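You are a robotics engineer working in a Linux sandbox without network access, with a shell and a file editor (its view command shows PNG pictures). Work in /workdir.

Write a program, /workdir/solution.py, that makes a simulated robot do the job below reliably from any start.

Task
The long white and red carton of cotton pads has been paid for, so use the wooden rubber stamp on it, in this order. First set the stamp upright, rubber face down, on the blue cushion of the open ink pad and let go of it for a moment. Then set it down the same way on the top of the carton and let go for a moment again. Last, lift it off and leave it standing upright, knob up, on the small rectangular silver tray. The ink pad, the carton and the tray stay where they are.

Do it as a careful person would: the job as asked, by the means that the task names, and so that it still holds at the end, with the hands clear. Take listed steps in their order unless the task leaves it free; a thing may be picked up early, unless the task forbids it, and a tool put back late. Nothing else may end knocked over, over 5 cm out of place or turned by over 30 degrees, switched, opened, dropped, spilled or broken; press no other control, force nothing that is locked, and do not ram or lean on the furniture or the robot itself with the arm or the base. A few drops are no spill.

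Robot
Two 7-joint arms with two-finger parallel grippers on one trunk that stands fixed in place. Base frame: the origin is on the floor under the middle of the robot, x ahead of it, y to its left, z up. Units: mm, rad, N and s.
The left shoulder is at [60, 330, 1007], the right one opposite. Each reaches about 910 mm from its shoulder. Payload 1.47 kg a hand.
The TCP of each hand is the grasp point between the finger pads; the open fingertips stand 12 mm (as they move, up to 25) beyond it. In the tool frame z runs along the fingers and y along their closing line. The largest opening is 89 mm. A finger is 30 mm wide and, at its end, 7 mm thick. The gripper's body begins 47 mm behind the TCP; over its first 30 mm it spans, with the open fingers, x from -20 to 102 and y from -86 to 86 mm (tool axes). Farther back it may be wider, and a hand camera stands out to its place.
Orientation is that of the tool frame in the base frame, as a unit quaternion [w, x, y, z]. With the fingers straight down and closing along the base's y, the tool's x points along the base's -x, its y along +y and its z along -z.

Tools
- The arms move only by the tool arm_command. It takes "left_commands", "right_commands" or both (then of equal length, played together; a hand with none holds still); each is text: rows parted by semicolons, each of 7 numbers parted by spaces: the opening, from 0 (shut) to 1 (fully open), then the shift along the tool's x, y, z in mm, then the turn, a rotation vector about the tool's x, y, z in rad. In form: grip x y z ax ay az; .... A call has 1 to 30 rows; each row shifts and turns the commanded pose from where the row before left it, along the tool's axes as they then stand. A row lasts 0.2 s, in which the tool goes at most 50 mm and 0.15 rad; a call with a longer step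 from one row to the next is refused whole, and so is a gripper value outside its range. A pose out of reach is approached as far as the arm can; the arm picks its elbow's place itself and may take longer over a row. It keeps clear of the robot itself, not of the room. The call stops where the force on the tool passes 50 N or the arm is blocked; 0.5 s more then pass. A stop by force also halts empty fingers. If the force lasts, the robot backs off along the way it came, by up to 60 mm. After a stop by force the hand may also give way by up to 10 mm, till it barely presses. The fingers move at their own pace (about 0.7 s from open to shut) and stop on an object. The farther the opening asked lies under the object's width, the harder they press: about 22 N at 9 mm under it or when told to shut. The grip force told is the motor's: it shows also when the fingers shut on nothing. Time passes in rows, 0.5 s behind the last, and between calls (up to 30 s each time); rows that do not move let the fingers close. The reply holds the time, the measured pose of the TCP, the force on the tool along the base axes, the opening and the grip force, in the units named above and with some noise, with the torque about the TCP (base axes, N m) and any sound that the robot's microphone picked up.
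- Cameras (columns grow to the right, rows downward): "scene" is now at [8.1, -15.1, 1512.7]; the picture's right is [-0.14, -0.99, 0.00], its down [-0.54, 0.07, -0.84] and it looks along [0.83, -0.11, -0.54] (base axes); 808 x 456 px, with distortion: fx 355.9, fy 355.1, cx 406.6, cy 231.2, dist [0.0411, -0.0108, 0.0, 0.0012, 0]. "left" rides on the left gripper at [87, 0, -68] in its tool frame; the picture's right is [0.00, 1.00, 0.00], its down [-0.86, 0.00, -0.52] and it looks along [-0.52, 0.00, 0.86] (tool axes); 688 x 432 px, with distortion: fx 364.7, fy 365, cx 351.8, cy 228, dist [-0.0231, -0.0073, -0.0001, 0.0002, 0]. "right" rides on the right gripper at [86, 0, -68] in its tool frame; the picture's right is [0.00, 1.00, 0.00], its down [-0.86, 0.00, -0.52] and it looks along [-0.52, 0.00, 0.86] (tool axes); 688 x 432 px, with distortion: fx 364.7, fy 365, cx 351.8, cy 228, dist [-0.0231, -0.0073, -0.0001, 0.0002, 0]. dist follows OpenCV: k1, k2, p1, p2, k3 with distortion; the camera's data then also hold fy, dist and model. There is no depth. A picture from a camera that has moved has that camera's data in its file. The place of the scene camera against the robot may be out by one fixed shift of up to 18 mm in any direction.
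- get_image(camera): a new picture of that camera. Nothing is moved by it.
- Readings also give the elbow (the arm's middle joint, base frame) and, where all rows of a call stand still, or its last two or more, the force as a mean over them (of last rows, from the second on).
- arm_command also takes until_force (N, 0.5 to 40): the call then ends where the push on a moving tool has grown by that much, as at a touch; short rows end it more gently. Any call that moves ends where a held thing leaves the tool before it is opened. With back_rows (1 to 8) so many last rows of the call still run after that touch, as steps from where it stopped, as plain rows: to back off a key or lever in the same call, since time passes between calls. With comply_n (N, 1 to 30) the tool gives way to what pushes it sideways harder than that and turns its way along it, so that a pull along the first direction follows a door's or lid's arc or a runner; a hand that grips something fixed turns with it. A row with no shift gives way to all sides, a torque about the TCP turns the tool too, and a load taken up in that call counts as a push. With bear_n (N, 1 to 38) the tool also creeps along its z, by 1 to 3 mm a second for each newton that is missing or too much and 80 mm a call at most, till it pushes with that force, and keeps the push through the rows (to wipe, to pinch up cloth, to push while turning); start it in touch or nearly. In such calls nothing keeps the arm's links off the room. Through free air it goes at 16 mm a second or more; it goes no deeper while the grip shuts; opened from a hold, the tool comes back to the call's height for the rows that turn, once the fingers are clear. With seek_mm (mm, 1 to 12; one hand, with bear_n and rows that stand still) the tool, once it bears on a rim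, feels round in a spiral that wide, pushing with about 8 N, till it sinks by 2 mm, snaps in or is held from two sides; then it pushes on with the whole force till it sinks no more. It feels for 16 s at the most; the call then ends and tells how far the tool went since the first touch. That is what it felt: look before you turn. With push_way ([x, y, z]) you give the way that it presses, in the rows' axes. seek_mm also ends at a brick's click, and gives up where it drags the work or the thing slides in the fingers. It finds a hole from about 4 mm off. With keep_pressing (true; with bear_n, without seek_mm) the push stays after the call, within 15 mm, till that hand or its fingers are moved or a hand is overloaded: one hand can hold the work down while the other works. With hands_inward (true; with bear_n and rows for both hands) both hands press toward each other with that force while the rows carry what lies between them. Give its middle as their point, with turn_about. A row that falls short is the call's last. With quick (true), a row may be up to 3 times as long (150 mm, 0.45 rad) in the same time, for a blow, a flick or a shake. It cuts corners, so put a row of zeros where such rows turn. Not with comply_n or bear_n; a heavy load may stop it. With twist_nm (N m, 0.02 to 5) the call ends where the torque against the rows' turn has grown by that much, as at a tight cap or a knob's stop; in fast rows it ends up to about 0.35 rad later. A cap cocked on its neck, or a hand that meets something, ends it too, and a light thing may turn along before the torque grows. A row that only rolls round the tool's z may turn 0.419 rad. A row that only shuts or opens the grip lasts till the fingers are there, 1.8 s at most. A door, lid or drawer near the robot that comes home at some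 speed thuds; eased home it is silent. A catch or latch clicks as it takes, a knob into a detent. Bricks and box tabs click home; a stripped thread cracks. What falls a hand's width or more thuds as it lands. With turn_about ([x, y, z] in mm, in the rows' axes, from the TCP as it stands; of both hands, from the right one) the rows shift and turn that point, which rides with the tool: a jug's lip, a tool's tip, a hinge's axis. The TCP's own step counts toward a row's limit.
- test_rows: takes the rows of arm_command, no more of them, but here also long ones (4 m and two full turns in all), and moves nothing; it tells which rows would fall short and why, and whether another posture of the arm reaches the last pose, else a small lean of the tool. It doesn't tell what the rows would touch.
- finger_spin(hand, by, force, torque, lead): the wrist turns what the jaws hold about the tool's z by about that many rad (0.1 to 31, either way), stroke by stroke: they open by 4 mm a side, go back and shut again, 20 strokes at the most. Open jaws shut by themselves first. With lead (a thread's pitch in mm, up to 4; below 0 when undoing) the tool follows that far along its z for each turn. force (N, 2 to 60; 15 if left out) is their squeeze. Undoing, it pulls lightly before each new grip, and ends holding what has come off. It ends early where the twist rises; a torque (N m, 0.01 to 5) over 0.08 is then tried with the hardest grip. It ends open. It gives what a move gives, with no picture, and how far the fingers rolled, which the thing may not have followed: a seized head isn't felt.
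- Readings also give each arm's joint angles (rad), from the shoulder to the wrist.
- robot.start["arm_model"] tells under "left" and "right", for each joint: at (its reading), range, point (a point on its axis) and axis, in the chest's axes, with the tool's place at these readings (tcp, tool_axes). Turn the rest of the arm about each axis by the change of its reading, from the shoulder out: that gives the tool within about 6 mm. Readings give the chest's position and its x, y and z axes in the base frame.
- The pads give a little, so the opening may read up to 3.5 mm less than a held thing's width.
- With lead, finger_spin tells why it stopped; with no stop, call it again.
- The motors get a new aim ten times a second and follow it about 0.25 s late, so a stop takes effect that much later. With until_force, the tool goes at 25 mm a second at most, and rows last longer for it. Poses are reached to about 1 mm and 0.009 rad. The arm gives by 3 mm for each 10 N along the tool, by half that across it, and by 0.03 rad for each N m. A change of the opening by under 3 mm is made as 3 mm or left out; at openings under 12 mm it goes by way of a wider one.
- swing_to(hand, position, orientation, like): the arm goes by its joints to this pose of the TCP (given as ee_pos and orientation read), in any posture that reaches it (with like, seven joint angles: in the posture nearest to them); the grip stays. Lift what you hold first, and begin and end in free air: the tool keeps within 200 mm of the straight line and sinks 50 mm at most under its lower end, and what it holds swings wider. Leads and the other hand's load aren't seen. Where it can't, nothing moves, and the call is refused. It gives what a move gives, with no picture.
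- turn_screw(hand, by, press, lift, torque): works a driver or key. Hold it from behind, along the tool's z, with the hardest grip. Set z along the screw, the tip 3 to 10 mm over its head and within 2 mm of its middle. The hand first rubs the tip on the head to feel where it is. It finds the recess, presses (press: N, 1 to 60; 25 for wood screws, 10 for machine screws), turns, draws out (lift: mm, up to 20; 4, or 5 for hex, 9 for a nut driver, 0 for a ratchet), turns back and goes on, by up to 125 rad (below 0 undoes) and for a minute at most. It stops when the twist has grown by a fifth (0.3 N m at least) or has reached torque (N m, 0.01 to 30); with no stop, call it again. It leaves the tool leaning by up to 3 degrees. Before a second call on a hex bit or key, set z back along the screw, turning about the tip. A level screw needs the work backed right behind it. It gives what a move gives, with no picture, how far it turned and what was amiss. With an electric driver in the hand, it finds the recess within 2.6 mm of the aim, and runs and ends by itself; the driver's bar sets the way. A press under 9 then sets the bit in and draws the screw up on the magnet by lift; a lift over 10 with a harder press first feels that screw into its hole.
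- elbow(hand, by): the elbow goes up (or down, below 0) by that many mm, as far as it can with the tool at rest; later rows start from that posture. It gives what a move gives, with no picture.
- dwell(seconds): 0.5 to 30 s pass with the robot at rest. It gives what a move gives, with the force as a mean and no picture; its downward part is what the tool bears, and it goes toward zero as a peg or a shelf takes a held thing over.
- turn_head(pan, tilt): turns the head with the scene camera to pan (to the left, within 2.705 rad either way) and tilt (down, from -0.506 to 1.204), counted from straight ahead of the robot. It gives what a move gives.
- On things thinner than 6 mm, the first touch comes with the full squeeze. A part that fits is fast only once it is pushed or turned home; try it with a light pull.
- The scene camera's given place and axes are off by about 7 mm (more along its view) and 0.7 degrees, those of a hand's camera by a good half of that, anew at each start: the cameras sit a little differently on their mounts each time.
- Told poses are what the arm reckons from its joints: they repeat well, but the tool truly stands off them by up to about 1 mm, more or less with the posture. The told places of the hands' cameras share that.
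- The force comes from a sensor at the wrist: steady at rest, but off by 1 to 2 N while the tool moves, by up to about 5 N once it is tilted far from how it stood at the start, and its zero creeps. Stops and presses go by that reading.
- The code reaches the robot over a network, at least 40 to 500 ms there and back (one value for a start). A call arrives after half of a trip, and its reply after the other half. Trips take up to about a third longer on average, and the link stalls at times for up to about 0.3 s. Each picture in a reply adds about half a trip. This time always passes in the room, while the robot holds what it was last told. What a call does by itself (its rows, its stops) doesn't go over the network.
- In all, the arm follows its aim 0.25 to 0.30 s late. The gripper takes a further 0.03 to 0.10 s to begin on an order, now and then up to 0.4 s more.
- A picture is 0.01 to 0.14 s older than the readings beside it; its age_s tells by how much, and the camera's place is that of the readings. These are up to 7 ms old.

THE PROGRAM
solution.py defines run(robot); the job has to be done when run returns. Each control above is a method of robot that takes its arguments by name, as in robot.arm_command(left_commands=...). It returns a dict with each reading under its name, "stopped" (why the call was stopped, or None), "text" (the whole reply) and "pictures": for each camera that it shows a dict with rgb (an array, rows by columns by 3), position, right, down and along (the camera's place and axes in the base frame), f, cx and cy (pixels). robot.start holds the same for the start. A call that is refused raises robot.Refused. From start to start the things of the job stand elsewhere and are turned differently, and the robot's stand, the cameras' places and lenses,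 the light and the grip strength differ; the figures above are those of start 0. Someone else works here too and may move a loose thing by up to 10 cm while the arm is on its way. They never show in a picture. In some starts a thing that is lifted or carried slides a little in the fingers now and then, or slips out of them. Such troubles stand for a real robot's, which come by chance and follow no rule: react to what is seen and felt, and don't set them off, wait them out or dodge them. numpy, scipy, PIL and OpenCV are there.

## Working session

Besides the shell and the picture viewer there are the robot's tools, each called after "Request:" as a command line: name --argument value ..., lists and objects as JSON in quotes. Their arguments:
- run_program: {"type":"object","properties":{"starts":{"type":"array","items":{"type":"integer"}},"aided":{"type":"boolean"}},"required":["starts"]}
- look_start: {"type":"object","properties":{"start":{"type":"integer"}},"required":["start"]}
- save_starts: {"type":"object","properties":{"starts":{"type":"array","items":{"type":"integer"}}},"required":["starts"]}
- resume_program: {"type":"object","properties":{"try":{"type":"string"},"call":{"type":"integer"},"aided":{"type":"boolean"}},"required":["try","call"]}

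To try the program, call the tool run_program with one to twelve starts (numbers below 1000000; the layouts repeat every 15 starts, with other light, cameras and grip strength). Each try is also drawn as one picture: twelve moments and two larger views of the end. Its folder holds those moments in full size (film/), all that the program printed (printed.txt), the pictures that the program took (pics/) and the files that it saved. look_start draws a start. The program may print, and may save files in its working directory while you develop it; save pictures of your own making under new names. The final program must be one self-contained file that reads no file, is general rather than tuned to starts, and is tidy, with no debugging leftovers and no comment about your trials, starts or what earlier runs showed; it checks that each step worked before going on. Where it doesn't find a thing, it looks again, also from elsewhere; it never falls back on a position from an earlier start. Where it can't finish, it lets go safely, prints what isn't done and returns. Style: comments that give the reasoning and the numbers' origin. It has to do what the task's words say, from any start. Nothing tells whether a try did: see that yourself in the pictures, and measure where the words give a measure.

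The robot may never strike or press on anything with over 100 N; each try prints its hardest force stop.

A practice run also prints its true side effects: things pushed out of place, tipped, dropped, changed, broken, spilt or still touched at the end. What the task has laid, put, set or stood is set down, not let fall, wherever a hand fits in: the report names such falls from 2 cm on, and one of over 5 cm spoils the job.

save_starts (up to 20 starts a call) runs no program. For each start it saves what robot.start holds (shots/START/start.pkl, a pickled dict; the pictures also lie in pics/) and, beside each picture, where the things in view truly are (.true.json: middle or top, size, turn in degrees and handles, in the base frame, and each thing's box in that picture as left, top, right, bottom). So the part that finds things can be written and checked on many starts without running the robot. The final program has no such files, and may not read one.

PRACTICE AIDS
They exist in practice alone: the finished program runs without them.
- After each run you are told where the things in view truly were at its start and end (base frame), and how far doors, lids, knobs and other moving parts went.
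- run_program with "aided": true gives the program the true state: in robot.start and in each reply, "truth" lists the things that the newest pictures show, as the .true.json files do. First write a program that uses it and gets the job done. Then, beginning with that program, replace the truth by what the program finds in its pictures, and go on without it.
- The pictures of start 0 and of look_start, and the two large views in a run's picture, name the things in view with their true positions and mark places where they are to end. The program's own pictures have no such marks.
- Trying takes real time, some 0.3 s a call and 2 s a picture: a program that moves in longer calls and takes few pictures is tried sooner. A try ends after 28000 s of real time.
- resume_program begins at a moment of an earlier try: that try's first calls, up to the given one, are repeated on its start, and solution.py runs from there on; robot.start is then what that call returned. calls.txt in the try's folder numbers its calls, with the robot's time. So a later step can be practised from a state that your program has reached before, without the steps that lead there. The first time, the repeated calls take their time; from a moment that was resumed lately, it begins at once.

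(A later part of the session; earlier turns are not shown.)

```bash
cd /workdir; cat src/d_plan.py
```

```text
# ---------------------------------------------------------------- planning

HOVER = 34.0        # the carried stamp's height over things: it can slide 30 mm down in the fingers
AROUND = np.radians(np.arange(0, 360, 10))


def ring(radius, z):
    return [(radius * np.cos(a), radius * np.sin(a), z) for a in np.arange(8) * np.pi / 4]


# The open hand in the tool frame: the fingers, the gripper's body as specified
# and the round wrist behind it, and where the wrist's bend may be.
FINGERS = np.array([(x, side * y, z) for x in (-15, 0, 15) for side in (-1, 1)
                    for y, z in ((18, 24), (32, 22), (39, 0), (45, -25))], float)
GRIPPER = np.vstack([grid((-20, 20, 61, 102), np.linspace(-86, 86, 7), (-47, -77))]
                    + [ring(48, z) for z in range(-90, -300, -40)])
BEND = np.array(ring(WRIST_ASIDE + 50, -WRIST_BACK))

# Shifts along a face and turns on it that leave the whole block on it, with
# 8 mm or more to spare. The tray is wide enough for any turn, if only just.
LEEWAY = {'pad': ((0,), (0, -0.2, 0.2)),
          'carton': ((0, -30, 30, -60, 60), (0,)),
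          'tray': ((0, -15, 15), (0, -0.25, 0.25, -0.5, 0.5, -0.8, 0.8))}

# One carry: `grip` is the tool in the stamp's frame, `goal` is where the stamp goes.
Step = namedtuple('Step', 'cost arm grip goal')
NO_STEP = Step(np.inf, None, None, None)


def cheapest(steps):
    return min(steps, key=lambda step: step.cost, default=NO_STEP)


def knob_grips(stamp, headings, tilts, room):
    """Tool poses that close on the knob, across the stamp's axis.

    The knob sits 6 mm above the TCP, which leaves it most room to slide. Where
    the fingers may only go `room` below its middle, it sits nearer to their
    lower corner, equally far from both edges.
    """
    heading, tilt = grid(headings, tilts).T
    R = tool_axes(heading, tilt)
    sin, cos = np.abs(np.sin(tilt)), np.cos(tilt)
    from_side = np.minimum(15 + 6 * sin, room / (sin + cos))
    from_tip = np.minimum(24.5 + 6 * cos, (room - from_side * sin) / cos)
    knob = np.stack([np.sign(tilt) * (from_side - 15), 0 * tilt, 24.5 - from_tip], 1)
    grips = Pose(stamp.p - (R @ knob[..., None])[..., 0], R)
    return grips.at(np.abs(R[:, :, 1] @ stamp.R[:, 2]) < 0.2)


def neck_grips(stamp, headings, tilt):
    """Tool poses square to the stamp's axis: the fingers fit between knob and
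    block with a millimetre to spare on each side, and reach 12 mm past the axis."""
    R = tool_axes(headings, tilt)
    return Pose(stamp.points([0, 0, -28]) - 12 * R[:, :, 2], R)


def resting_grips(stamp):
    """Standing, the fingers may come down to the block. Lying, they stop 2.5 mm
    above what the knob lies on; if the knob is hemmed in, the neck may be free."""
    axis = stamp.R[:, 2]
    if axis[2] > 0.8:
        return knob_grips(stamp, AROUND, np.radians([15, 22, 30, 38, 45, 52]), 41.0)
    ways = np.arctan2(axis[1], axis[0]) + np.array([0, np.pi])
    knob = knob_grips(stamp, ways[0] + AROUND, np.radians([-34, -28, -22, -16, -8, 5, 18, 30, 42]), KNOB - 2.5)
    neck = neck_grips(stamp, ways, np.arcsin(axis[2]) * np.array([1, -1]))
    return Pose(np.concatenate([knob.p, neck.p]), np.concatenate([knob.R, neck.R]))


class Room:
    """What is known of the table and the things on it, and the ways among them."""

    def __init__(self, arms):
        self.arms = arms
        self.table = None       # z of the table's top
        self.front = None       # x of the table's front edge
        self.places = {}        # poses of the faces that the stamp is set on
        self.overview = []      # the latest pictures of the whole table
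        self.whim = 0.0         # chance added to costs, so that a new attempt differs

    def gap(self, points):
        """About how far these points are from the table and the things on it."""
        height = points[..., 2] - self.table
        gap = np.maximum(height, self.front - points[..., 0])
        for name, face in self.places.items():
            gap = np.minimum(gap, np.maximum(outside(face, BODY[name], points), height - BODY[name][2]))
        return gap

    def top_near(self, points, reach):
        """The height of the highest thing within `reach` of each point."""
        top = np.zeros(points.shape[:-1])
        for name, face in self.places.items():
            top = np.maximum(top, BODY[name][2] * (outside(face, BODY[name], points) < reach))
        return self.table + top

    def levels(self, near=np.zeros(3), reach=np.inf):
        """Heights that the stamp may rest on there. The tray's is as good as the table's."""
        return [self.table] + [self.table + FACE[name][2] for name, face in self.places.items()
                               if name != 'tray' and outside(face, BODY[name], near) < reach]

    def awkwardness(self, arm, tools):
        """A cost for each tool pose: low with the hand straight, well within reach
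        and clear of things, infinite where it cannot be. 1 is worth a radian of roll."""
        reach = np.minimum(arm.spare_reach(tools), arm.spare_reach(tools.moved(HOVER * UP)))
        cost = np.full(len(reach), np.inf)
        near = (reach > 12) & (tools.R[:, 2, 0] > -0.6) & (tilt_of(tools) < 1.7)    # never from below
        tools, reach = tools.at(near), reach[near]
        fingers, gripper, bend = (self.gap(placed(*tools, part)).min(1) for part in (FINGERS, GRIPPER, BEND))
        level = tilt_of(tools) > LEVEL_TILT
        gripper = np.where(level, gripper, np.minimum(gripper, bend))
        # The pad's box is wider than the pad, so the fingers may seem to be in it.
        possible = (fingers > -15) & (gripper > 5)
        cost[near] = np.where(possible, 0, np.inf) + (
            np.minimum(arm.roll(tools) ** 2, 2 * np.abs(arm.roll(tools))) + tilt_of(tools) + 3 * level
            + 3 * np.abs(tools.R[:, 2, 1]) + np.maximum(60 - reach, 0) / 30
            + (np.maximum(25 - fingers, 0) / 12) ** 2 + (np.maximum(35 - gripper, 0) / 18) ** 2)
        return cost + self.whim * RANDOM.random(len(cost))

    def best_step(self, arm, stamp, picks, goals, goal_costs, held=False):
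        """The cheapest pair of a tool pose at the stamp and a goal for it."""
        pick_costs = np.zeros(1) if held else self.awkwardness(arm, picks)
        i, j = grid(*(np.flatnonzero(np.isfinite(costs)) for costs in (pick_costs, goal_costs))).T
        if not len(i):
            return NO_STEP
        grips = stamp.inverse() @ picks
        puts = goals.at(j) @ grips.at(i)
        costs = pick_costs[i] + goal_costs[j] + self.awkwardness(arm, puts)
        for k in np.argsort(costs)[:12]:
            poses = [puts.at(k)] if held else [puts.at(k), picks.at(i[k])]
            if np.isfinite(costs[k]) and all(arm.joints_for(pose) is not None for pose in poses):
                return Step(costs[k], arm, grips.at(i[k]), goals.at(j[k]))
        return NO_STEP

    def spots(self, name):
        """Poses of the stamp standing on that face, with costs that favour its middle."""
        shift, twist, half_turn = grid(*LEEWAY[name], (0, np.pi)).T
        spots = self.places[name] @ Pose(np.outer(shift, [1, 0, 0]) + FOOT * UP, turn(np.outer(twist + half_turn, UP)))
        # Pressing on an end that overhangs the table would tip the thing.
        overhanging = (shift != 0) & (spots.p[:, 0] < self.front + 35)
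        return spots, np.abs(shift) / 60 + 2 * twist ** 2 + np.where(overhanging, np.inf, 0)

    def direct(self, stamp, goals, costs):
        return cheapest(self.best_step(arm, stamp, resting_grips(stamp), goals, costs) for arm in self.arms)

    def receiving(self, arm, stamp, name):
        """The step that takes the offered stamp from the far side, the fingers
        staying above those of the other hand, which end 13 mm below the knob's middle."""
        headings = -arm.outward * np.radians([60, 70, 80, 90])
        return self.best_step(arm, stamp, knob_grips(stamp, headings, np.radians([38, 45]), 11.5), *self.spots(name))

    def handing_over(self, stamp, name):
        """The step that takes the stamp by its neck and offers it to the other hand,
        between the arms, over the table and higher than the carton."""
        if not upright(stamp):
            return NO_STEP
        steps, picks = [], neck_grips(stamp, AROUND, np.radians(88))
        for giver, taker in (self.arms, self.arms[::-1]):
            offer = Pose(np.array([np.clip(self.front + 120, 620, 680), 50 * taker.outward, self.table + 130]),
                         tool_axes(taker.outward * np.radians(70), np.radians(88)))
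            # The offer leans inwards too, and the wrist cannot change sides on the way.
            costs = self.awkwardness(giver, picks) + np.where(giver.roll(picks) * taker.outward > 0.15, 0, np.inf)
            for i in np.argsort(costs)[:5]:
                if np.isfinite(costs[i]) and giver.joints_for(picks.at(i)) is not None:
                    grip = stamp.inverse() @ picks.at(i)
                    goal = offer @ grip.inverse()
                    steps.append(Step(costs[i] + self.receiving(taker, goal, name).cost, giver, grip, goal))
        return cheapest(steps)

    def elbow_room(self, points):
        """How far points are, seen from above, from the things and the table's edge."""
        return np.min([points[..., 0] - self.front]
                      + [outside(face, BODY[name], points) for name, face in self.places.items()], 0)

    def free_spots(self):
        """A few places of bare wood, clear of things and towards the middle."""
        spots = patch(self.front + np.arange(55, 200, 15), np.arange(-400, 401, 20), self.table)
        around = spots[:, None] + np.array(ring(25, 0) + ring(50, 0))
        bare, views = 0, 0
        for picture in self.overview:
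            _, _, warm, seen = picture.colour_at(around)
            bare, views = bare + (seen * (warm > 0.2)).sum(1), views + seen.sum(1)
        spots = spots[(self.elbow_room(spots) > 50) & (bare >= 0.85 * views)]
        rating = np.minimum(self.elbow_room(spots), 90) - np.abs(spots[:, 1]) / 8 - spots[:, 0] / 10
        return spots[peaks(spots, rating, 80, 5)]

    def table_spots(self, up):
        """Poses of the stamp on the free spots, with that direction of it upwards."""
        spots = self.free_spots() + UP * (FOOT if up[2] > 0 else KNOB)
        turns = HEADINGS[::4] @ Rotation.align_vectors(UP, up)[0].as_matrix()
        poses = Pose(np.repeat(spots, len(turns), 0), np.tile(turns, (len(spots), 1, 1)))
        return poses.at(self.elbow_room(placed(*poses, STAMP_HULL)).min(1) > 15)

    def relaying(self, stamp, name):
        """The step to a free spot from which the stamp can go on. It stays on its
        side if it lies, since standing it on the table may leave a mark."""
        for up in (resting_way(stamp), UP):
            goals = self.table_spots(up)
            onward = [self.direct(Pose(p, R), *self.spots(name)).cost for p, R in zip(*goals)]
            step = self.direct(stamp, goals, np.array(onward))
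            if step.arm:
                return step
        return NO_STEP
```

```bash
cd /workdir; cat src/e_job.py; cat dev/tail.py
```

```text
# --------------------------------------------------------------------- job

TITLES = {'pad': 'the ink pad', 'carton': 'the carton', 'tray': 'the tray'}
# Ratings about midway between those of the thing itself and of its best look-alike.
SURE = {'pad': 0.72, 'carton': 0.55, 'tray': 0.8, 'stamp': 0.3}
# Pairs of places (x and y to the hand's own side) to survey the table from.
# The first pair covers all within reach; the others see behind things.
VIEWS = [((540, 380), (660, 170)), ((560, 600), (700, 400)), ((480, 170), (720, 270))]
VIEW_HEIGHT = 1150.0    # above where the hands start, so clear of the table
VIEW_TILT = 0.54        # with this tilt a hand's camera looks straight down
SWING_HEIGHT = 220.0    # over the table: carton, stamp, fingertips and a swing's 50 mm of sag


def backed(tool, distance):
    return tool.moved(-distance * tool.R[:, 2])


def not_below(tool, height):
    return tool.moved(max(height - tool.p[2], 0) * UP)


class Job:
    def __init__(self, robot):
        readings = dict(robot.start)
        self.arms = [Arm(robot, side, readings) for side in HANDS]
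        self.room = Room(self.arms)
        self.stamp = None       # its pose; None while it has to be looked for
        self.last_seen = None   # the point to begin looking from
        self.taken_from = None

    # Moving the empty hands

    def withdraw(self, arm):
        """Back out the way the fingers came in, and rise to where the arm can swing."""
        high = self.room.table + SWING_HEIGHT
        if arm.pose.p[2] < high - 5:
            out = arm.within_reach(backed(arm.pose, 90))
            arm.follow([out, arm.within_reach(not_below(out, high))])

    def travel(self, arm, goal):
        if self.room.table is not None:
            self.withdraw(arm)
        arm.swing(arm.within_reach(goal))

    def rest(self, arm):
        """Out of the other hand's way, high above the table's edge."""
        goal = Pose(np.array([450, 420 * arm.outward, VIEW_HEIGHT]), tool_axes(0, 0.26))
        if np.linalg.norm(arm.pose.p - goal.p) > 20:
            self.travel(arm, goal)

    def vantage(self, arm, tool):
        """High behind that grip, where the camera sees the stamp and its surroundings."""
        return arm.within_reach(not_below(backed(tool, 150), max(self.room.table + SWING_HEIGHT, tool.p[2] + 130)))

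    # Finding things

    def survey(self):
        """Find whatever is not known, from more and more places."""
        room = self.room
        for views in VIEWS:
            shots = {arm: [] for arm in self.arms}
            for x, y in views:
                for arm in self.arms:
                    self.travel(arm, Pose(np.array([x, arm.outward * y, VIEW_HEIGHT]), tool_axes(0, VIEW_TILT)))
                    shots[arm].append(arm.shot())
            first = room.table is None
            if first:
                for arm in self.arms:
                    arm.mount = mount_shift([(Picture(shot), tool) for shot, tool in shots[arm]])
            pairs = [[arm.picture(*shot) for shot in shots[arm]] for arm in self.arms]
            room.overview = pairs[0] + pairs[1]
            if first:
                room.table = table_height(pairs)
            for name in FACE:
                if name not in room.places:
                    face, rating = find_place(room.overview, name, room.table)
                    if rating > SURE[name]:
                        room.places[name] = face
            if first and room.places:   # the things' own heights tell the table's to about 2 mm
                room.table = np.mean([face.p[2] - FACE[name][2] for name, face in room.places.items()])
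            for name, face in room.places.items():
                face.p[2] = room.table + FACE[name][2]
            for levels, ways in (([room.table], [STANDING]), (room.levels(), [STANDING, LYING])):
                if self.stamp is None:  # from this far it rates lower, and a closer look follows
                    stamp, rating = find_stamp(room.overview, levels, ways=ways)
                    self.stamp = stamp if rating > 0.8 * SURE['stamp'] else None
            missing = [TITLES[name] for name in FACE if name not in room.places] + ['the stamp'] * (self.stamp is None)
            if not missing:
                if room.front is None:
                    nearest = min(thing.p[0] for thing in (self.stamp, *room.places.values()))
                    room.front = table_front(room.overview, room.table, nearest)
                return
        raise Setback(f'Not found: {" and ".join(missing)}.')

    def search_nearby(self):
        """Look down on where the stamp was, from both sides: it bounces up to 150 mm."""
        spot, self.last_seen = self.last_seen, None
        arm = min(self.arms, key=lambda arm: np.linalg.norm(spot - arm.shoulder))
        self.rest(self.other(arm))
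        pictures = []
        for side in (-70, 70):
            above = np.array([max(spot[0], self.room.front + 100) - 70, spot[1] + side, self.room.table + 240])
            self.travel(arm, Pose(above, tool_axes(0, VIEW_TILT)))
            pictures.append(arm.look())
        # The carton may hide it in one of the two pictures.
        for some in (pictures, pictures[:1], pictures[1:]):
            stamp, rating = find_stamp(some, self.room.levels(spot, 250), spot, 250)
            if rating > SURE['stamp']:
                self.stamp = stamp
                return

    def refit(self, name, pictures):
        """Refine that thing's pose from close by, where half of it in view is enough.
        False if it is not there, give or take twice the survey's error."""
        face = self.room.places[name]
        found, rating = fit_place(pictures, name, face, [4, 4, 0, 0, 0, 0.025], trust=0.8)
        if rating < 0.7 or np.linalg.norm(found.p - face.p) > 12:
            return False
        self.room.places[name] = found
        return True

    def find_again(self, name, pictures):
        face, rating = find_place(pictures, name, self.room.table, self.room.places[name].p)
        if rating > SURE[name]:
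            self.room.places[name] = face
        return rating > SURE[name]

    def accept_stamp(self, fit, picture):
        """Believe a fit only if the newest picture bears it out, which takes less
        where it is as expected. Tells whether it is."""
        before, found = self.stamp, fit[0]
        self.stamp, self.last_seen = None, before.p
        if found is not None:
            # Half a turn makes no difference to the stamp, but to a grip planned on it.
            found = found if found.R[:, 0] @ before.R[:, 0] > 0 else Pose(found.p, found.R * [-1, -1, 1])
            expected = np.linalg.norm(found.p - before.p) < 20 and angle_between(found, before) < 0.3
            if rate_stamp([picture], *found.at(np.newaxis))[0] > SURE['stamp'] * (0.7 if expected else 1):
                self.stamp = found
                return expected
        raise Setback('The stamp is not where it was expected.')

    # Handling the stamp

    def other(self, arm):
        return self.arms[arm is self.arms[0]]

    def take(self, step, levels):
        """Close on the stamp, after a look from above and one from close by."""
        arm = step.arm
        self.travel(arm, self.vantage(arm, self.stamp @ step.grip))
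        pictures = [arm.look()]
        if not self.accept_stamp(find_stamp(pictures, levels, self.stamp.p), pictures[-1]):
            raise Setback('The stamp has moved.')
        arm.opening = OPEN
        arm.go(arm.within_reach(backed(self.stamp @ step.grip, 70)))
        pictures.append(arm.look())
        if not self.accept_stamp(fit_stamp(pictures, self.stamp), pictures[-1]):
            raise Setback('The stamp has moved.')
        arm.opening, pick = AJAR, self.stamp @ step.grip
        arm.go(backed(pick, 55), pace=5)
        arm.go(pick, pace=5, until_force=6)
        arm.set_jaws(SHUT)
        # The knob reads 31 mm and the neck 23; the block's length or nothing reads otherwise.
        if not 18 < arm.reading('grip_width') < 35:
            self.stamp = None
            raise Setback('The fingers did not close on the stamp.')
        load = arm.pose.inverse() @ self.stamp
        arm.load = Pose(load.p * [1, 0, 1], load.R)     # the jaws have centred it
        self.taken_from, self.stamp = self.stamp, None

    def cleared(self, arm, tool):
        """That pose, raised till stamp and hand are above all things near them. Near
        is 90 mm, since someone may have moved a thing by about that."""
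        held, hand = (tool @ arm.load).points(STAMP_HULL), tool.points(GRIPPER)
        lacking = np.r_[self.room.top_near(held, 90) + HOVER - held[:, 2], self.room.top_near(hand, 90) + 15 - hand[:, 2]]
        return tool.moved(max(lacking.max(), 0) * UP)

    def way_over(self, arm, end):
        """Tool poses from above here to above `end`: low, and away from the table's
        edge, so that the stamp neither falls far nor to the floor should it slip."""
        start = arm.pose
        # The wrist cannot roll on past half a turn, so the shorter way round may not do.
        sweep = arm.bearing(end) + arm.roll(end) - arm.bearing(start) - arm.roll(start)
        pitch = Rotation.from_matrix((turn(sweep * UP) @ start.R).T @ end.R).as_rotvec()
        length = np.linalg.norm((end.p - start.p)[:2])
        count = int(length / 30 + (abs(sweep) + np.linalg.norm(pitch)) / 0.25) + 1
        path = []
        for i in range(count + 1):
            share, from_ends = i / count, min(i, count - i)
            p = start.p + share * (end.p - start.p)
            p[0] += np.clip(self.room.front + 130 - p[0], 0, 0.6 * length * from_ends / count)
            tool = Pose(p, turn(share * sweep * UP) @ start.R @ turn(share * pitch))
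            # A wrist that passes through straight may come out bent the way that reaches less.
            if tilt_of(tool) < LEVEL_TILT:
                tool = arm.lowered_nose(tool, 0.1 * from_ends)
            path.append(self.cleared(arm, tool))
        # Ramps in place of steps: 20 mm from one pose to the next at most.
        heights, order = np.array([tool.p[2] for tool in path]), np.arange(count + 1)
        heights = (heights - 20 * np.abs(order - order[:, None])).max(1)
        return [arm.within_reach(not_below(tool, height)) for tool, height in zip(path, heights)]

    def carry(self, arm, goal):
        """Bring the held stamp over that pose."""
        lifted, *path = self.way_over(arm, goal @ arm.load.inverse())
        arm.go(lifted, pace=12)
        if (tilt_of(lifted) > LEVEL_TILT) == (tilt_of(path[-1]) > LEVEL_TILT) and arm.can_follow(path):
            stopped = arm.follow(path)
            if stopped:
                arm.expect(path[-1], stopped)
        if not arm.is_at(path[-1]):     # the arm has to change its posture, which takes room
            high = self.room.table + SWING_HEIGHT + 30
            arm.follow([arm.within_reach(not_below(arm.pose, high))])
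            arm.swing(arm.within_reach(not_below(path[-1], high)))
            arm.go(path[-1])

    def set_down(self, arm, goal):
        """Feel for the top below, press lightly, let go and wait. Returns to the
        stamp's being looked at; it may have slid down, so the whole way is felt."""
        tool = goal @ arm.load.inverse()
        arm.follow([tool.moved(HOVER * UP)], pace=5, until_force=3)
        idle = arm.reading('ft_force')[2]
        # At 8 mm/s the stop's delay of 0.25 s adds 2 mm, which is 6 N at most.
        arm.follow([tool.moved(-10 * UP)], pace=1.6, until_force=3)
        arm.bear_down(max(idle + 5, 1))
        if arm.reading('ft_force')[2] < idle + 2:
            raise Setback('The stamp met nothing to stand on.')
        arm.set_jaws(OPEN)
        arm.call('dwell', seconds=1.5)
        self.stamp = goal

    def pass_on(self, giver, name):
        """Have the other hand take the offered stamp; returns that hand's step."""
        taker = self.other(giver)
        for attempts_left in (2, 1, 0):
            self.stamp = giver.pose @ giver.load
            step = self.room.receiving(taker, self.stamp, name)
            if not step.arm:
                raise Setback('The other hand cannot take the stamp.')
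            try:
                self.take(step, [self.stamp.p[2] - FOOT])
                break
            except Setback:
                if not (attempts_left and giver.holds()):
                    raise
                if self.stamp is not None:
                    giver.load = giver.pose.inverse() @ self.stamp
                taker.set_jaws(OPEN)
        giver.set_jaws(AJAR)
        giver.go(backed(giver.pose, 40), pace=15)
        self.rest(giver)
        return step

    def step_with_load(self, arm, goals, costs):
        return self.room.best_step(arm, arm.pose @ arm.load, arm.pose.at(np.newaxis), goals, costs, held=True)

    def look_again(self, arm, name, picture):
        """The stamp hides much of what is under it, so step aside to see all of it."""
        start, face = arm.pose, self.room.places[name]
        shifts = grid(np.arange(-200, 201, 25), np.arange(-200, 201, 25), (60, 130))
        shifts = shifts[(arm.spare_reach(start.moved(shifts)) > 10) & (start.p[0] + shifts[:, 0] > self.room.front + 30)]
        wanted = face.points(np.vstack([EDGES[name][::8, :3], ring(100, 0)]))
        rating = picture.share_seen(wanted - shifts[:, None]) - np.linalg.norm(shifts, axis=1) / 1500
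        for i in peaks(shifts, rating, 140, 3):
            self.carry(arm, start.moved(shifts[i]) @ arm.load)
            if self.find_again(name, [arm.look()]):
                return
        del self.room.places[name]
        raise Setback(f'Lost sight of {TITLES[name]}.')

    def deliver(self, step, name):
        """Set the held stamp on that place, making sure first where exactly it is."""
        arm, spot = step.arm, self.room.places[name].inverse() @ step.goal
        self.carry(arm, step.goal)
        picture = arm.look()
        if self.refit(name, [picture]):
            return self.set_down(arm, self.room.places[name] @ spot)
        self.look_again(arm, name, picture)
        step = self.step_with_load(arm, *self.room.spots(name))
        if not step.arm:
            raise Setback(f'This grip no longer reaches {TITLES[name]}.')
        self.carry(arm, step.goal)
        self.set_down(arm, step.goal)

    def check_standing(self, arm, name):
        """See from two places that the stamp stands upright, all of it on that face."""
        tool, pictures = arm.pose, []
        for view in (arm.within_reach(backed(tool, 70)), self.vantage(arm, tool)):
            arm.go(view, pace=20)
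            pictures.append(arm.look())
        if not self.refit(name, pictures):
            self.find_again(name, pictures)
        self.accept_stamp(find_stamp(pictures, self.room.levels(self.stamp.p, 130), self.stamp.p), pictures[-1])
        face, rubber = self.room.places[name], self.stamp.points(corners(BLOCK * [1, 1, 0]) - FOOT * UP)
        # Fits are good to about 3 mm across and 6 mm in height.
        if not upright(self.stamp) or outside(face, FACE[name], rubber).max() > 3 or abs(face.local(rubber)[:, 2].mean()) > 10:
            raise Setback(f'The stamp does not stand well on {TITLES[name]}.')

    def stand_on(self, name):
        """Get the stamp onto that place, or else nearer. True once it stands there."""
        room = self.room
        if self.stamp is None and self.last_seen is not None:
            self.search_nearby()
        if self.stamp is None or len(room.places) < len(FACE):
            self.survey()
        direct, offer = room.direct(self.stamp, *room.spots(name)), room.handing_over(self.stamp, name)
        step = cheapest([direct, offer])
        if not step.arm:
            step = room.relaying(self.stamp, name)
        if not step.arm:
            self.stamp, self.last_seen = None, self.stamp.p
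            raise Setback(f'No grip gets the stamp to {TITLES[name]}.')
        self.rest(self.other(step.arm))
        self.take(step, room.levels(self.stamp.p, 130))
        if step is offer:
            self.carry(step.arm, step.goal)
            step = self.pass_on(step.arm, name)
        elif step is not direct:
            self.carry(step.arm, step.goal)
            self.set_down(step.arm, step.goal)
            return False
        self.deliver(step, name)
        self.check_standing(step.arm, name)
        return True

    # After a setback

    def put_aside(self, arm):
        """Set the held stamp back, or on a free spot, or at worst straight down."""
        options = [self.taken_from.at(np.newaxis)] + [self.room.table_spots(up) for up in (resting_way(self.taken_from), UP)]
        for goals in options:
            step = self.step_with_load(arm, goals, np.zeros(len(goals.p)))
            if step.arm:
                self.carry(arm, step.goal)
                return self.set_down(arm, step.goal)
        self.lower_and_release(arm)

    def lower_and_release(self, arm):
        arm.follow([arm.pose.moved((self.room.table - arm.pose.p[2]) * UP)], pace=3, until_force=3)
        self.stamp, self.last_seen = None, arm.pose.p
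        arm.set_jaws(OPEN)

    def free_hands(self, put_down):
        """Open the hands, having `put_down` see to the stamp if one still holds it."""
        for arm in sorted(self.arms, key=lambda arm: arm.load is not None and arm.holds()):
            if arm.load is not None and arm.holds():
                put_down(arm)
            elif arm.load is not None:
                self.stamp, self.last_seen = None, arm.pose.p
            if arm.opening < OPEN:
                arm.set_jaws(OPEN)
            if self.room.table is not None:
                self.withdraw(arm)


def run(robot):
    job = Job(robot)
    to_do = ['pad', 'carton', 'tray']
    for _ in range(20):     # three rounds if all goes well
        try:
            job.free_hands(job.put_aside)
            if job.stand_on(to_do[0]):
                print(f'The stamp stands on {TITLES[to_do.pop(0)]}.')
                job.room.whim = 0.0
        except Setback as setback:
            print(setback)
            job.room.whim += 0.5
        if not to_do:
            break
    for last_step in (lambda: job.free_hands(job.lower_and_release), *(lambda arm=arm: job.rest(arm) for arm in job.arms)):
        try:
            last_step()
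        except Setback as setback:
            print(setback)
    if to_do:
        print(f'Not done: standing the stamp on {" and then on ".join(TITLES[name] for name in to_do)}.')


# ======================= development only =======================
import builtins, json, time, traceback
def print(*a):
    builtins.print(*a, file=open('log.txt', 'a'))
    if a and not str(a[0]).startswith(' '): builtins.print(*a)
def _r(v, n=0): return np.round(np.asarray(v, float), n).tolist()
def _pose(P): return None if P is None else (_r(P.p, 1), 'yaw', round(float(np.degrees(np.arctan2(P.R[1, 0], P.R[0, 0]))), 1), 'lean', round(float(np.degrees(np.arccos(np.clip(P.R[2, 2], -1, 1)))), 1))
_call = Arm.call
def call(self, control, **kw):
    try: return _call(self, control, **kw)
    finally:
        r = self.readings; T = self.pose
        extra = [l for l in r['text'].split('\n') if l and not l.startswith(('time_s', 'left_', 'right_', 'chest', 'head', 'left joints', 'right joints'))]
        n = kw.get(self.side + '_commands', '').count(';') + 1
        print(f"  {r['time_s']:6.1f} {self.side[0]} {control[:5]}{n} {[k for k in kw if k in ('until_force', 'bear_n')] or ''} p={_r(T.p, 1)} h{np.degrees(heading_of(T)):.0f} t{np.degrees(tilt_of(T)):.0f} F={_r(self.reading('ft_force'), 1)} w={self.reading('grip_width')} g={self.reading('finger_force')} q={_r(self.reading('joint angles'), 2)}", str(extra)[:200] if extra else '')
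Arm.call = call
_meta = []
_shot = Arm.shot
def shot(self):
    r = self.robot.get_image(camera=self.side)
    keep = [t for t in r.get('truth', []) if t['name'] in ('rubber stamp', 'ink pad', 'cotton pad carton', 'silver tray')]
    _meta.append(dict(cam=self.side, tag=traceback.extract_stack()[-3].name, truth=keep, width=float(self.reading('grip_width')), pos=_r(self.pose.p, 2), quat=_r(self.reading('orientation'), 4), mount=_r(self.mount, 2),
                      load=None if self.load is None else [self.load.p.tolist(), self.load.R.tolist()]))
    json.dump(_meta, open('meta.json', 'w'))
    print('   pic', len(_meta) + 2, _meta[-1]['tag'], [(t['name'][:6], t.get('centre', t.get('top')), t['yaw'], t.get('tilt')) for t in keep if t['name'] != 'ink pad' or 'top' in t] or '')
    return r['pictures'][self.side], self.pose
Arm.shot = shot
def _spy(name, show):
    f = globals()[name]
    def g(*a, **k):
        t = time.process_time(); out = f(*a, **k); print('    ', name, show(a, out), f'{time.process_time() - t:.1f}s'); return out
    globals()[name] = g
_spy('find_stamp', lambda a, o: (len(a[0]), _pose(o[0]), round(o[1], 2)))
_spy('find_place', lambda a, o: (a[1], len(a[0]), _pose(o[0]), round(o[1], 2)))
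_spy('mount_shift', lambda a, o: _r(o, 1))
_spy('table_height', lambda a, o: o)
_spy('table_front', lambda a, o: (o, a[1]))
_un = Job.refit
def refit(self, name, pictures):
    face = self.room.places[name]
    found, rating = fit_place(pictures, name, face, [4, 4, 0, 0, 0, 0.025], trust=0.8)
    out = _un(self, name, pictures); print('     refit', name, out, round(rating, 2), _r(found.p - face.p, 1), _r(found.p, 1)); return out
Job.refit = refit
def can_follow(self, path, _f=Arm.can_follow):
    out = _f(self, path); print('     can_follow', len(path), out); return out
Arm.can_follow = can_follow
_acc = Job.accept_stamp
def accept_stamp(self, fit, picture):
    print('     accept', _pose(fit[0]), round(fit[1], 2), fit[0] and round(float(rate_stamp([picture], fit[0].p[None], fit[0].R[None])[0]), 2))
    return _acc(self, fit, picture)
Job.accept_stamp = accept_stamp
_take = Job.take
def take(self, step, levels):
    a, b = self.stamp @ step.grip, step.goal @ step.grip
    print(f"  TAKE {step.arm.side} cost {step.cost:.1f} tilt {np.degrees(tilt_of(a)):.0f}/{np.degrees(tilt_of(b)):.0f} roll {np.degrees(step.arm.roll(a)):.0f}/{np.degrees(step.arm.roll(b)):.0f} goal {_pose(step.goal)}")
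    return _take(self, step, levels)
Job.take = take
```

```bash
cd /workdir; cat src/b_vision.py
```

```text
# ------------------------------------------------------------------ vision

def fingertip(opening):
    """How far the fingertips stand beyond the TCP: they swing out as they shut."""
    return float(np.interp(opening, [0, 32, 62, 89], [25, 24.5, 20.4, 12]))


class Picture:
    """An undistorted picture as fields that can be read at points in space.

    Colours are logarithms of ratios, which shade and exposure hardly change:
    `warm` (green over blue) is about 0.35 on the table, 0.45 on the stamp and
    under 0.2 on white and silver; `red` is red over green.
    """

    def __init__(self, shot, shift=(0, 0, 0)):
        self.eye = np.asarray(shot['position'], float) + shift
        self.axes = np.array([shot['right'], shot['down'], shot['along']], float)
        self.lens = np.array([[shot['f'], 0, shot['cx']], [0, shot['fy'], shot['cy']], [0, 0, 1]])
        rgb = cv2.undistort(np.asarray(shot['rgb'], np.uint8), self.lens, np.asarray(shot['dist'], float))
        r, g, b = cv2.split(np.log(cv2.GaussianBlur(rgb.astype(np.float32), (0, 0), 1.0) + 8))
        self.colour = cv2.merge([g, r - g, g - b, np.ones_like(g)])
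        # An edge is kept as its doubled angle, so that its sign does not
        # matter, with a strength that levels off above the picture's grain.
        layers = cv2.merge([g, 2 * cv2.GaussianBlur(g - b, (0, 0), 0.8)])
        du, dv = cv2.Sobel(layers, -1, 1, 0), cv2.Sobel(layers, -1, 0, 1)
        uu, vv, uv = (du * du).sum(2), (dv * dv).sum(2), (du * dv).sum(2)
        grain = 3 * np.sqrt(np.median(uu + vv))
        size, nearby = np.sqrt(uu + vv) + 1e-6, np.ones((5, 5), np.uint8)
        edges = cv2.merge([uu - vv, 2 * uv]) / (size * (cv2.dilate(size, nearby) + grain))[..., None]
        size = cv2.dilate(np.hypot(du[..., 1], dv[..., 1]), nearby)
        warmer = cv2.merge([du[..., 1], dv[..., 1]]) / (size + grain)[..., None]
        sharp = np.dstack([edges, warmer]).astype(np.float32)
        # The blurred share lets a fit feel an edge from a few pixels off.
        self.edges = sharp + 1.3 * cv2.GaussianBlur(sharp, (0, 0), 3.0)

    def hide(self, points):
        """Disregard what lies behind the hull of these points."""
        mask = np.zeros(self.colour.shape[:2], np.uint8)
        cv2.fillConvexPoly(mask, cv2.convexHull(self.pixels(points).round().astype(np.int32)), 1)
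        self.colour[mask > 0] = 0
        self.edges[mask > 0] = 0

    def pixels(self, points):
        ray = (np.asarray(points, float) - self.eye) @ (self.lens @ self.axes).T
        return ray[..., :2] / np.maximum(ray[..., 2:], 1.0)

    def on_level(self, pixels, height):
        """Where the rays through these pixels come down to that height."""
        ray = np.c_[pixels, np.ones(len(pixels))] @ np.linalg.inv(self.lens @ self.axes).T
        return self.eye + ray * ((height - self.eye[2]) / np.minimum(ray[:, 2:], -1e-3))

    def spots(self, height, pitch, near, reach):
        """Points on that level, `pitch` pixels apart, that are in view and within
        an arm's length; with `near`, only those within `reach` of it."""
        rows, columns = self.colour.shape[:2]
        points = self.on_level(grid(np.arange(2, columns, pitch), np.arange(2, rows, pitch)), height)
        keep = np.hypot(points[:, 0] - 60, np.abs(points[:, 1]) - 330) < 950
        if near is not None:
            keep &= np.linalg.norm((points - near)[:, :2], axis=1) < reach
        return points[keep]

    @staticmethod
    def read(field, pixels):
        pixels = np.clip(pixels, -9, 9000).astype(np.float32)
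        # OpenCV takes maps of fewer than 2**15 rows.
        return np.concatenate([cv2.remap(field, pixels[i:i + 30000], None, cv2.INTER_LINEAR)
                               for i in range(0, len(pixels), 30000)])

    def colour_at(self, points):
        """Brightness, red, warm and whether the point is in view at all."""
        light, red, warm, seen = np.moveaxis(self.read(self.colour, self.pixels(points)), -1, 0)
        return light, red, warm, seen > 0.99

    def share_seen(self, points):
        return self.colour_at(np.reshape(points, (-1, *points.shape[-2:])))[3].mean(1).reshape(points.shape[:-2])

    def edge_at(self, points, along):
        """How well edges lie along these lines, how much warmer their right
        side is than their left, and whether they are in view."""
        pixels = self.pixels(points)
        u, v = np.moveaxis(unit(self.pixels(points + along) - pixels), -1, 0)
        field = self.read(self.edges, pixels)
        return (field[..., 0] * (v * v - u * u) - field[..., 1] * 2 * u * v,
                field[..., 3] * u - field[..., 2] * v, field[..., 0] != 0)


def placed(p, R, local):
    """Points of a thing for many poses at once: poses by points by 3."""
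    return p[:, None] + np.asarray(local, float) @ np.swapaxes(R, 1, 2)


def mean_where(values, weights):
    return (values * weights).sum(-1) / np.maximum(weights.sum(-1), 1e-6)


def climb(rate, start, spread, rounds=16, count=140):
    """The best rated pose near `start` and its rating, by an evolution strategy.

    `spread` tells how far to search in the three shifts and the three turns.
    """
    def poses(steps):
        return start.p + steps[:, :3], turn(steps[:, 3:]) @ start.R

    middle, cover = np.zeros(6), np.eye(6)
    spread = np.asarray(spread, float)
    for _ in range(rounds):
        trials = middle + RANDOM.normal(size=(count, 6)) @ np.linalg.cholesky(cover).T
        trials[0] = middle
        best = trials[np.argsort(-rate(*poses(trials * spread)))[:count // 10]]
        cover = 0.4 * cover + 0.6 * (best - middle).T @ (best - middle) / len(best) + 1e-6 * np.eye(6)
        middle = best.mean(0)
    p, R = poses(middle[None] * spread)
    return Pose(p[0], R[0]), float(rate(p, R)[0])


def peaks(places, ratings, apart, count):
    """Indices of the best rated places that lie well apart."""
    order, found = np.argsort(-ratings), []
    while len(order) and len(found) < count:
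        found.append(order[0])
        order = order[np.linalg.norm(places[order] - places[order[0]], axis=1) > apart]
    return found


def line(a, b, count):
    """Points along a straight edge, each with the edge's direction."""
    a, b = np.array(a, float), np.array(b, float)
    share = (np.arange(count)[:, None] + 0.5) / count
    return np.hstack([a + share * (b - a), np.tile(unit(b - a), (count, 1))])


def outline(length, width, z, corner=0.0, pitch=7.0):
    """The four edges of a level rectangle of these half sizes."""
    x, y = length - corner, width - corner
    return np.vstack([line((-x, s * width, z), (x, s * width, z), int(2 * x / pitch)) for s in (-1, 1)]
                     + [line((s * length, -y, z), (s * length, y, z), int(2 * y / pitch)) for s in (-1, 1)])


def rate_lines(picture, p, R, lines):
    fit, _, seen = picture.edge_at(placed(p, R, lines[:, :3]), placed(0 * p, R, lines[:, 3:]))
    return fit, seen


def knob_rim(picture, p, count=32):
    """The knob's outline as this camera sees it, running clockwise."""
    sight = p - picture.eye
    far = np.linalg.norm(sight, axis=1)[:, None, None]
    a = unit(np.cross(picture.axes[1], sight))[:, None]
    b = np.cross(unit(sight)[:, None], a)
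    angle = np.linspace(0, 2 * np.pi, count, endpoint=False)[:, None]
    radius = KNOB * far / np.sqrt(np.maximum(far ** 2 - KNOB ** 2, 1))
    return p[:, None] + radius * (a * np.cos(angle) + b * np.sin(angle)), b * np.cos(angle) - a * np.sin(angle)


def rate_knob(picture, p, axis, count=32):
    """How well a round, wood-coloured knob fits there, and how much of it shows."""
    rim, along = knob_rim(picture, p, count)
    fit, warmer, seen = picture.edge_at(rim, along)
    # Where the knob runs into the neck it has no edge; the far side stands in.
    necked = ((rim - p[:, None]) * axis[:, None]).sum(-1) < -0.4 * KNOB
    fit = fit + np.maximum(warmer, -0.1)
    fit = np.where(necked, np.roll(fit, count // 2, 1), fit)
    # Each direction has a limited say: two strong straight edges make no knob.
    eighths = np.tanh(fit.reshape(len(p), 8, -1).mean(2))
    ways = (eighths[:, :4] + eighths[:, 4:]) / 2
    _, red, warm, inside = picture.colour_at((0.8 * rim + 0.2 * p[:, None])[:, ::count // 8])
    wooden = mean_where(ramp(warm, 0.05, 0.2) * ramp(-warm, -1.0, -0.8) * ramp(-red, -0.75, -0.55), inside)
    return np.maximum(ways.mean(1) + ways.min(1), 0) / 2 * wooden, seen.mean(1)


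# Edges of one wide-open finger in the tool frame, traced in pictures: the end,
# the outer side, and the end and far side of the inner face.
FINGER = np.vstack([line((13.7, 52.7, 11.5), (13.7, 47.9, 11.5), 6),
                    line((13.7, 53.6, -2.4), (13.7, 53.6, 10.0), 10),
                    line((9.9, 45.7, 11.0), (-12.8, 45.7, 11.0), 12),
                    line((-15.9, 45.7, 6.9), (-14.9, 45.7, -14.8), 12)])


def mount_shift(views):
    """How far a camera truly sits from its told place, in the tool frame.

    It is found from where the open fingers show, so that what is seen later is
    placed against the fingers to about a millimetre.
    """
    lines = np.vstack([FINGER, FINGER * [1, -1, 1, -1, 1, -1]])

    def rate(p, R):
        total = 0
        for picture, tool in views:
            fit, warmer, _ = picture.edge_at(placed(tool.points(p), tool.R @ R, lines[:, :3]),
                                             placed(0 * p, tool.R @ R, lines[:, 3:]))
            total = total + (fit + warmer).mean(1)
        return total

    trials = grid(*[np.arange(-12, 12.1, 1.5)] * 3)
    best = trials[rate(trials, np.tile(np.eye(3), (len(trials), 1, 1))).argmax()]
    return -climb(rate, Pose(best, np.eye(3)), [1, 1, 1, 0, 0, 0.005])[0].p


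def table_height(pairs):
    """The level on which two pictures from different places agree best."""
    def agreement(height):
        total = 0
        for a, b in pairs:
            points = a.on_level(grid(np.arange(20, 670, 4.0), np.arange(20, 280, 4.0)), height)[:, None]
            first, second = (each.read(each.edges, each.pixels(points))[..., :2] for each in (a, b))
            total += (first * second).sum()
        return total

    eye = pairs[0][0].eye[2]
    coarse = max(np.arange(eye - 650, eye - 250, 3.0), key=agreement)
    return float(max(coarse + np.arange(-3, 3.1, 0.5), key=agreement))


def patch(xs, ys, z=0.0):
    return np.array([(x, y, z) for x in xs for y in ys], float)


def ramp(value, low, high):
    return np.clip((value - low) / (high - low), 0, 1)


def rate_colours(picture, name, p, R, trust):
    """How well the colours fit the pad, carton or tray there: about 1 at best.

    What is out of view has a small say, and counts as a match of `trust`.
    """
    def share(points, measure):
        *colours, seen = picture.colour_at(placed(p, R, points))
        return mean_where(np.where(seen, measure(*colours), trust), np.where(seen, 1.0, 0.3))

    def blue(light, red, warm):
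        return ramp(-red - warm, 0.3, 0.55)

    def crimson(light, red, warm):
        return ramp(red - warm, 0.15, 0.4)

    def white(light, red, warm):
        return ramp(-warm, -0.22, -0.1) * ramp(light, 4.6, 5.0) * (1 - blue(light, red, warm))

    def grey(light, red, warm):
        return ramp(-np.abs(warm - 0.1), -0.22, -0.1) * (1 - crimson(light, red, warm))

    def wood(light, red, warm):
        return ramp(warm, 0.16, 0.3)

    if name == 'pad':       # a blue cushion in a dark rim
        inside = share(patch(np.linspace(-44, 44, 5), (-25, 0, 25)), blue)
        return inside * (1 - share(outline(57, 38, 2, pitch=22)[:, :3], blue))
    if name == 'carton':    # a red end, and white beyond it
        end = share(np.vstack([patch((-117, -97, -76, -55), (-19, 19)), patch((-118, -54), (0,))]), crimson)
        rest = share(patch(np.linspace(-43, 116, 7), (-19, 19)), white)
        return end * rest
    inside = share(patch(np.linspace(-52, 52, 5), (-32, 0, 32)), grey)
    return inside * share(outline(75, 55, -4, pitch=24)[:, :3], wood)


# The sharpest edges of each thing, in the frame of its face.
EDGES = {'pad': np.vstack([outline(50.3, 31.5, 0, 2, 4), outline(55, 36, 2, 3, 6)]),
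         'carton': np.vstack([outline(122.5, 24, 0, 1, 6), line((-49, -22, 0), (-49, 22, 0), 8)]),
         'tray': outline(65, 45, 5, 12, 4)}


def fit_place(pictures, name, guess, spread, trust):
    """Fit colours and edges together, over the pictures that show the thing."""
    def rate(p, R):
        total, shown = 0, 0
        for picture in pictures:
            fit, seen = rate_lines(picture, p, R, EDGES[name])
            weight = seen.mean(1)
            total = total + weight * rate_colours(picture, name, p, R, trust) * (1 + mean_where(fit, seen)) / 2
            shown = shown + weight
        return total / np.maximum(shown, 0.4)

    return climb(rate, guess, spread, 12, 100)


def find_place(pictures, name, table, near=None, reach=150.0):
    """Pose and rating of the pad's cushion, the carton's top or the tray's floor.

    With `near`, only the surroundings of that point are searched.
    """
    trust = 0.3     # low, so that what is out of view is not sought out
    height = table + FACE[name][2]
    turns = turn(np.arange(0, 2 * np.pi if name == 'carton' else np.pi, np.pi / 18)[:, None] * UP)
    guesses = []
    for picture in pictures:
        spots = picture.spots(height, 6.0, near, reach)
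        spots = spots[np.unique((spots / 8).round(), axis=0, return_index=True)[1]]
        if len(spots):      # bare wood need not be tried
            spots = spots[picture.colour_at(spots[:, None])[2][:, 0] < 0.3]
        if not len(spots):
            continue
        p, R = np.repeat(spots, len(turns), 0), np.tile(turns, (len(spots), 1, 1))
        rating = rate_colours(picture, name, p, R, trust)
        guesses += [Pose(p[i], R[i]) for i in peaks(p, rating, 25, 3) if rating[i] > 0.3]
    # One picture alone cannot tell the height.
    spread = [5, 5, 3 if len(pictures) > 1 else 0, 0, 0, 0.08]
    return max((fit_place(pictures, name, guess, spread, trust) for guess in guesses),
               key=lambda fit: fit[1], default=(None, 0.0))


def block_edges(pitch=4.5):
    """Points along the block's edges: place, direction, and both faces' normals."""
    normals = np.vstack([np.eye(3), -np.eye(3)])
    rows = []
    for i, a in enumerate(normals):
        for b in normals[:i]:
            along = np.cross(a, b)
            if along.any():
                middle, half = BLOCK_AT + (a + b) * BLOCK, along * (BLOCK - 1.5)
                points = line(middle - half, middle + half, int(2 * np.abs(half).max() / pitch))
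                rows += [[*point, *a, *b] for point in points]
    return np.array(rows)


BLOCK_EDGES = block_edges()


def rate_stamp(pictures, p, R):
    """How well the outlines of knob, neck and block fit: about 1 at best."""
    total, shown = 0, 0
    for picture in pictures:
        knob, seen = rate_knob(picture, p, R[:, :, 2])
        eye = ((picture.eye - p)[:, None] @ R)        # in the stamp's frame
        sight = BLOCK_EDGES[:, :3] - eye
        first, second = [-(unit(sight) * BLOCK_EDGES[:, k:k + 3]).sum(-1) for k in (6, 9)]
        # Two edges of a face seen edge-on are one in the picture and count once.
        outer, crease = first * second < 0, ramp(np.minimum(first, second), 0.1, 0.4)
        side = unit(np.cross(UP, eye))
        z, radius = np.array(NECK).T[:, :, None]
        slope = np.gradient(radius, z[:, 0], axis=0)
        points = np.concatenate([eye + sight] + [z * UP + s * radius * side for s in (1, -1)], 1)
        along = np.concatenate([0 * sight + BLOCK_EDGES[:, 3:6]] + [-s * UP - slope * side for s in (1, -1)], 1)
        neck = np.ones((len(p), 2 * len(NECK)))
        facing = np.hstack([outer + crease, neck])
        inward = np.hstack([outer * np.sign(second), neck])
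        ray = unit(points - eye)
        clear = (np.linalg.norm(np.cross(ray, points), axis=-1) > KNOB + 1) | ((ray * points).sum(-1) < 0)
        length = np.linalg.norm(np.cross(ray, along), axis=-1)
        back = np.swapaxes(R, 1, 2)
        fit, warmer, _ = picture.edge_at(p[:, None] + points @ back, along @ back)
        weight = facing * clear * length
        fit = np.tanh(1.3 * fit + 0.5 * np.maximum(inward * warmer, -0.1))
        # Between a sum and a mean, so that neither much nor little outline is favoured.
        lines = (fit * weight).sum(1) / (0.5 * weight.sum(1) + 35)
        total = total + seen * (knob + 0.1) * np.maximum(lines + 0.1, 0)
        shown = shown + seen
    return total / (shown + 0.15)


HEADINGS = turn(np.arange(0, 2 * np.pi, np.pi / 36)[:, None] * UP)
# The ways the stamp rests on a level top, each as its knob's height and its
# turns. It lies on the block's long side, or on the short side with the knob down.
STANDING = FOOT, HEADINGS[:36]
LYING = KNOB, np.concatenate([HEADINGS @ turn([np.pi / 2, 0, 0]), HEADINGS @ turn([0, np.pi / 2 + 0.31, 0])])



def resting_way(stamp):
    """The stamp's own direction that would point up, were it to settle on a level top."""
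    on_end = LYING[1][-1, 2]
    ways = np.array([UP, (0, 1, 0), (0, -1, 0), on_end, on_end * (-1, 1, 1)])
    return ways[(ways @ stamp.R[2]).argmax()]


def fit_stamp(pictures, guess):
    """The best fit near a guess. Close to a way in which the stamp rests on a
    level top, it is taken to rest so, which is more exact than the fit."""
    def rate(p, R):
        return rate_stamp(pictures, p, R)

    spread = np.array([2, 2, 3, 0.05, 0.05, 0.05])
    pose, rating = climb(rate, climb(rate, guess, spread, 12)[0], spread / 2, 10)
    up = pose.R @ resting_way(pose)
    if up[2] < np.cos(0.14):
        return pose, rating
    level = Pose(pose.p, Rotation.align_vectors(UP, up)[0].as_matrix() @ pose.R)
    return climb(rate, level, [1, 1, 1.5, 0, 0, 0.03], 8, 100)


def find_stamp(pictures, levels, near=None, reach=130.0, ways=(STANDING, LYING)):
    """Pose and rating of the stamp, resting on one of these levels."""
    guesses = []
    for picture in pictures:
        for level in levels:
            for height, turns in ways:
                spots = picture.spots(level + height, 3.0, near, reach)
                if not len(spots):
                    continue
                for i in peaks(spots, rate_knob(picture, spots, 0 * spots, 16)[0], 8, 5):
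                    rating = rate_stamp([picture], np.tile(spots[i], (len(turns), 1)), turns)
                    guesses.append((rating.max(), Pose(spots[i], turns[rating.argmax()])))
    guesses.sort(key=lambda guess: -guess[0])
    fits = [climb(lambda p, R: rate_stamp(pictures, p, R), guess, [2.5, 2.5, 2, 0, 0, 0.08], 8, 100)
            for _, guess in guesses[:8]]
    fits.sort(key=lambda fit: -fit[1])
    return max((fit_stamp(pictures, pose) for pose, _ in fits[:2]), key=lambda fit: fit[1], default=(None, 0.0))


def table_front(pictures, table, nearest):
    """The x of the table's front edge: the clearest long line at the table's
    height between the robot and the nearest thing that stands on it."""
    xs = np.arange(nearest - 300, nearest, 1.0)
    points = patch(xs, np.arange(-500, 500, 10.0), table).reshape(len(xs), -1, 3)
    step = 0
    for picture in pictures:
        (near, *_, near_seen), (far, *_, far_seen) = (picture.colour_at(points + [s, 0, 0]) for s in (-3, 3))
        step = step + (np.clip(far - near, -0.3, 0.3) * near_seen * far_seen).sum(1)
    return float(xs[np.abs(step).argmax()])
```

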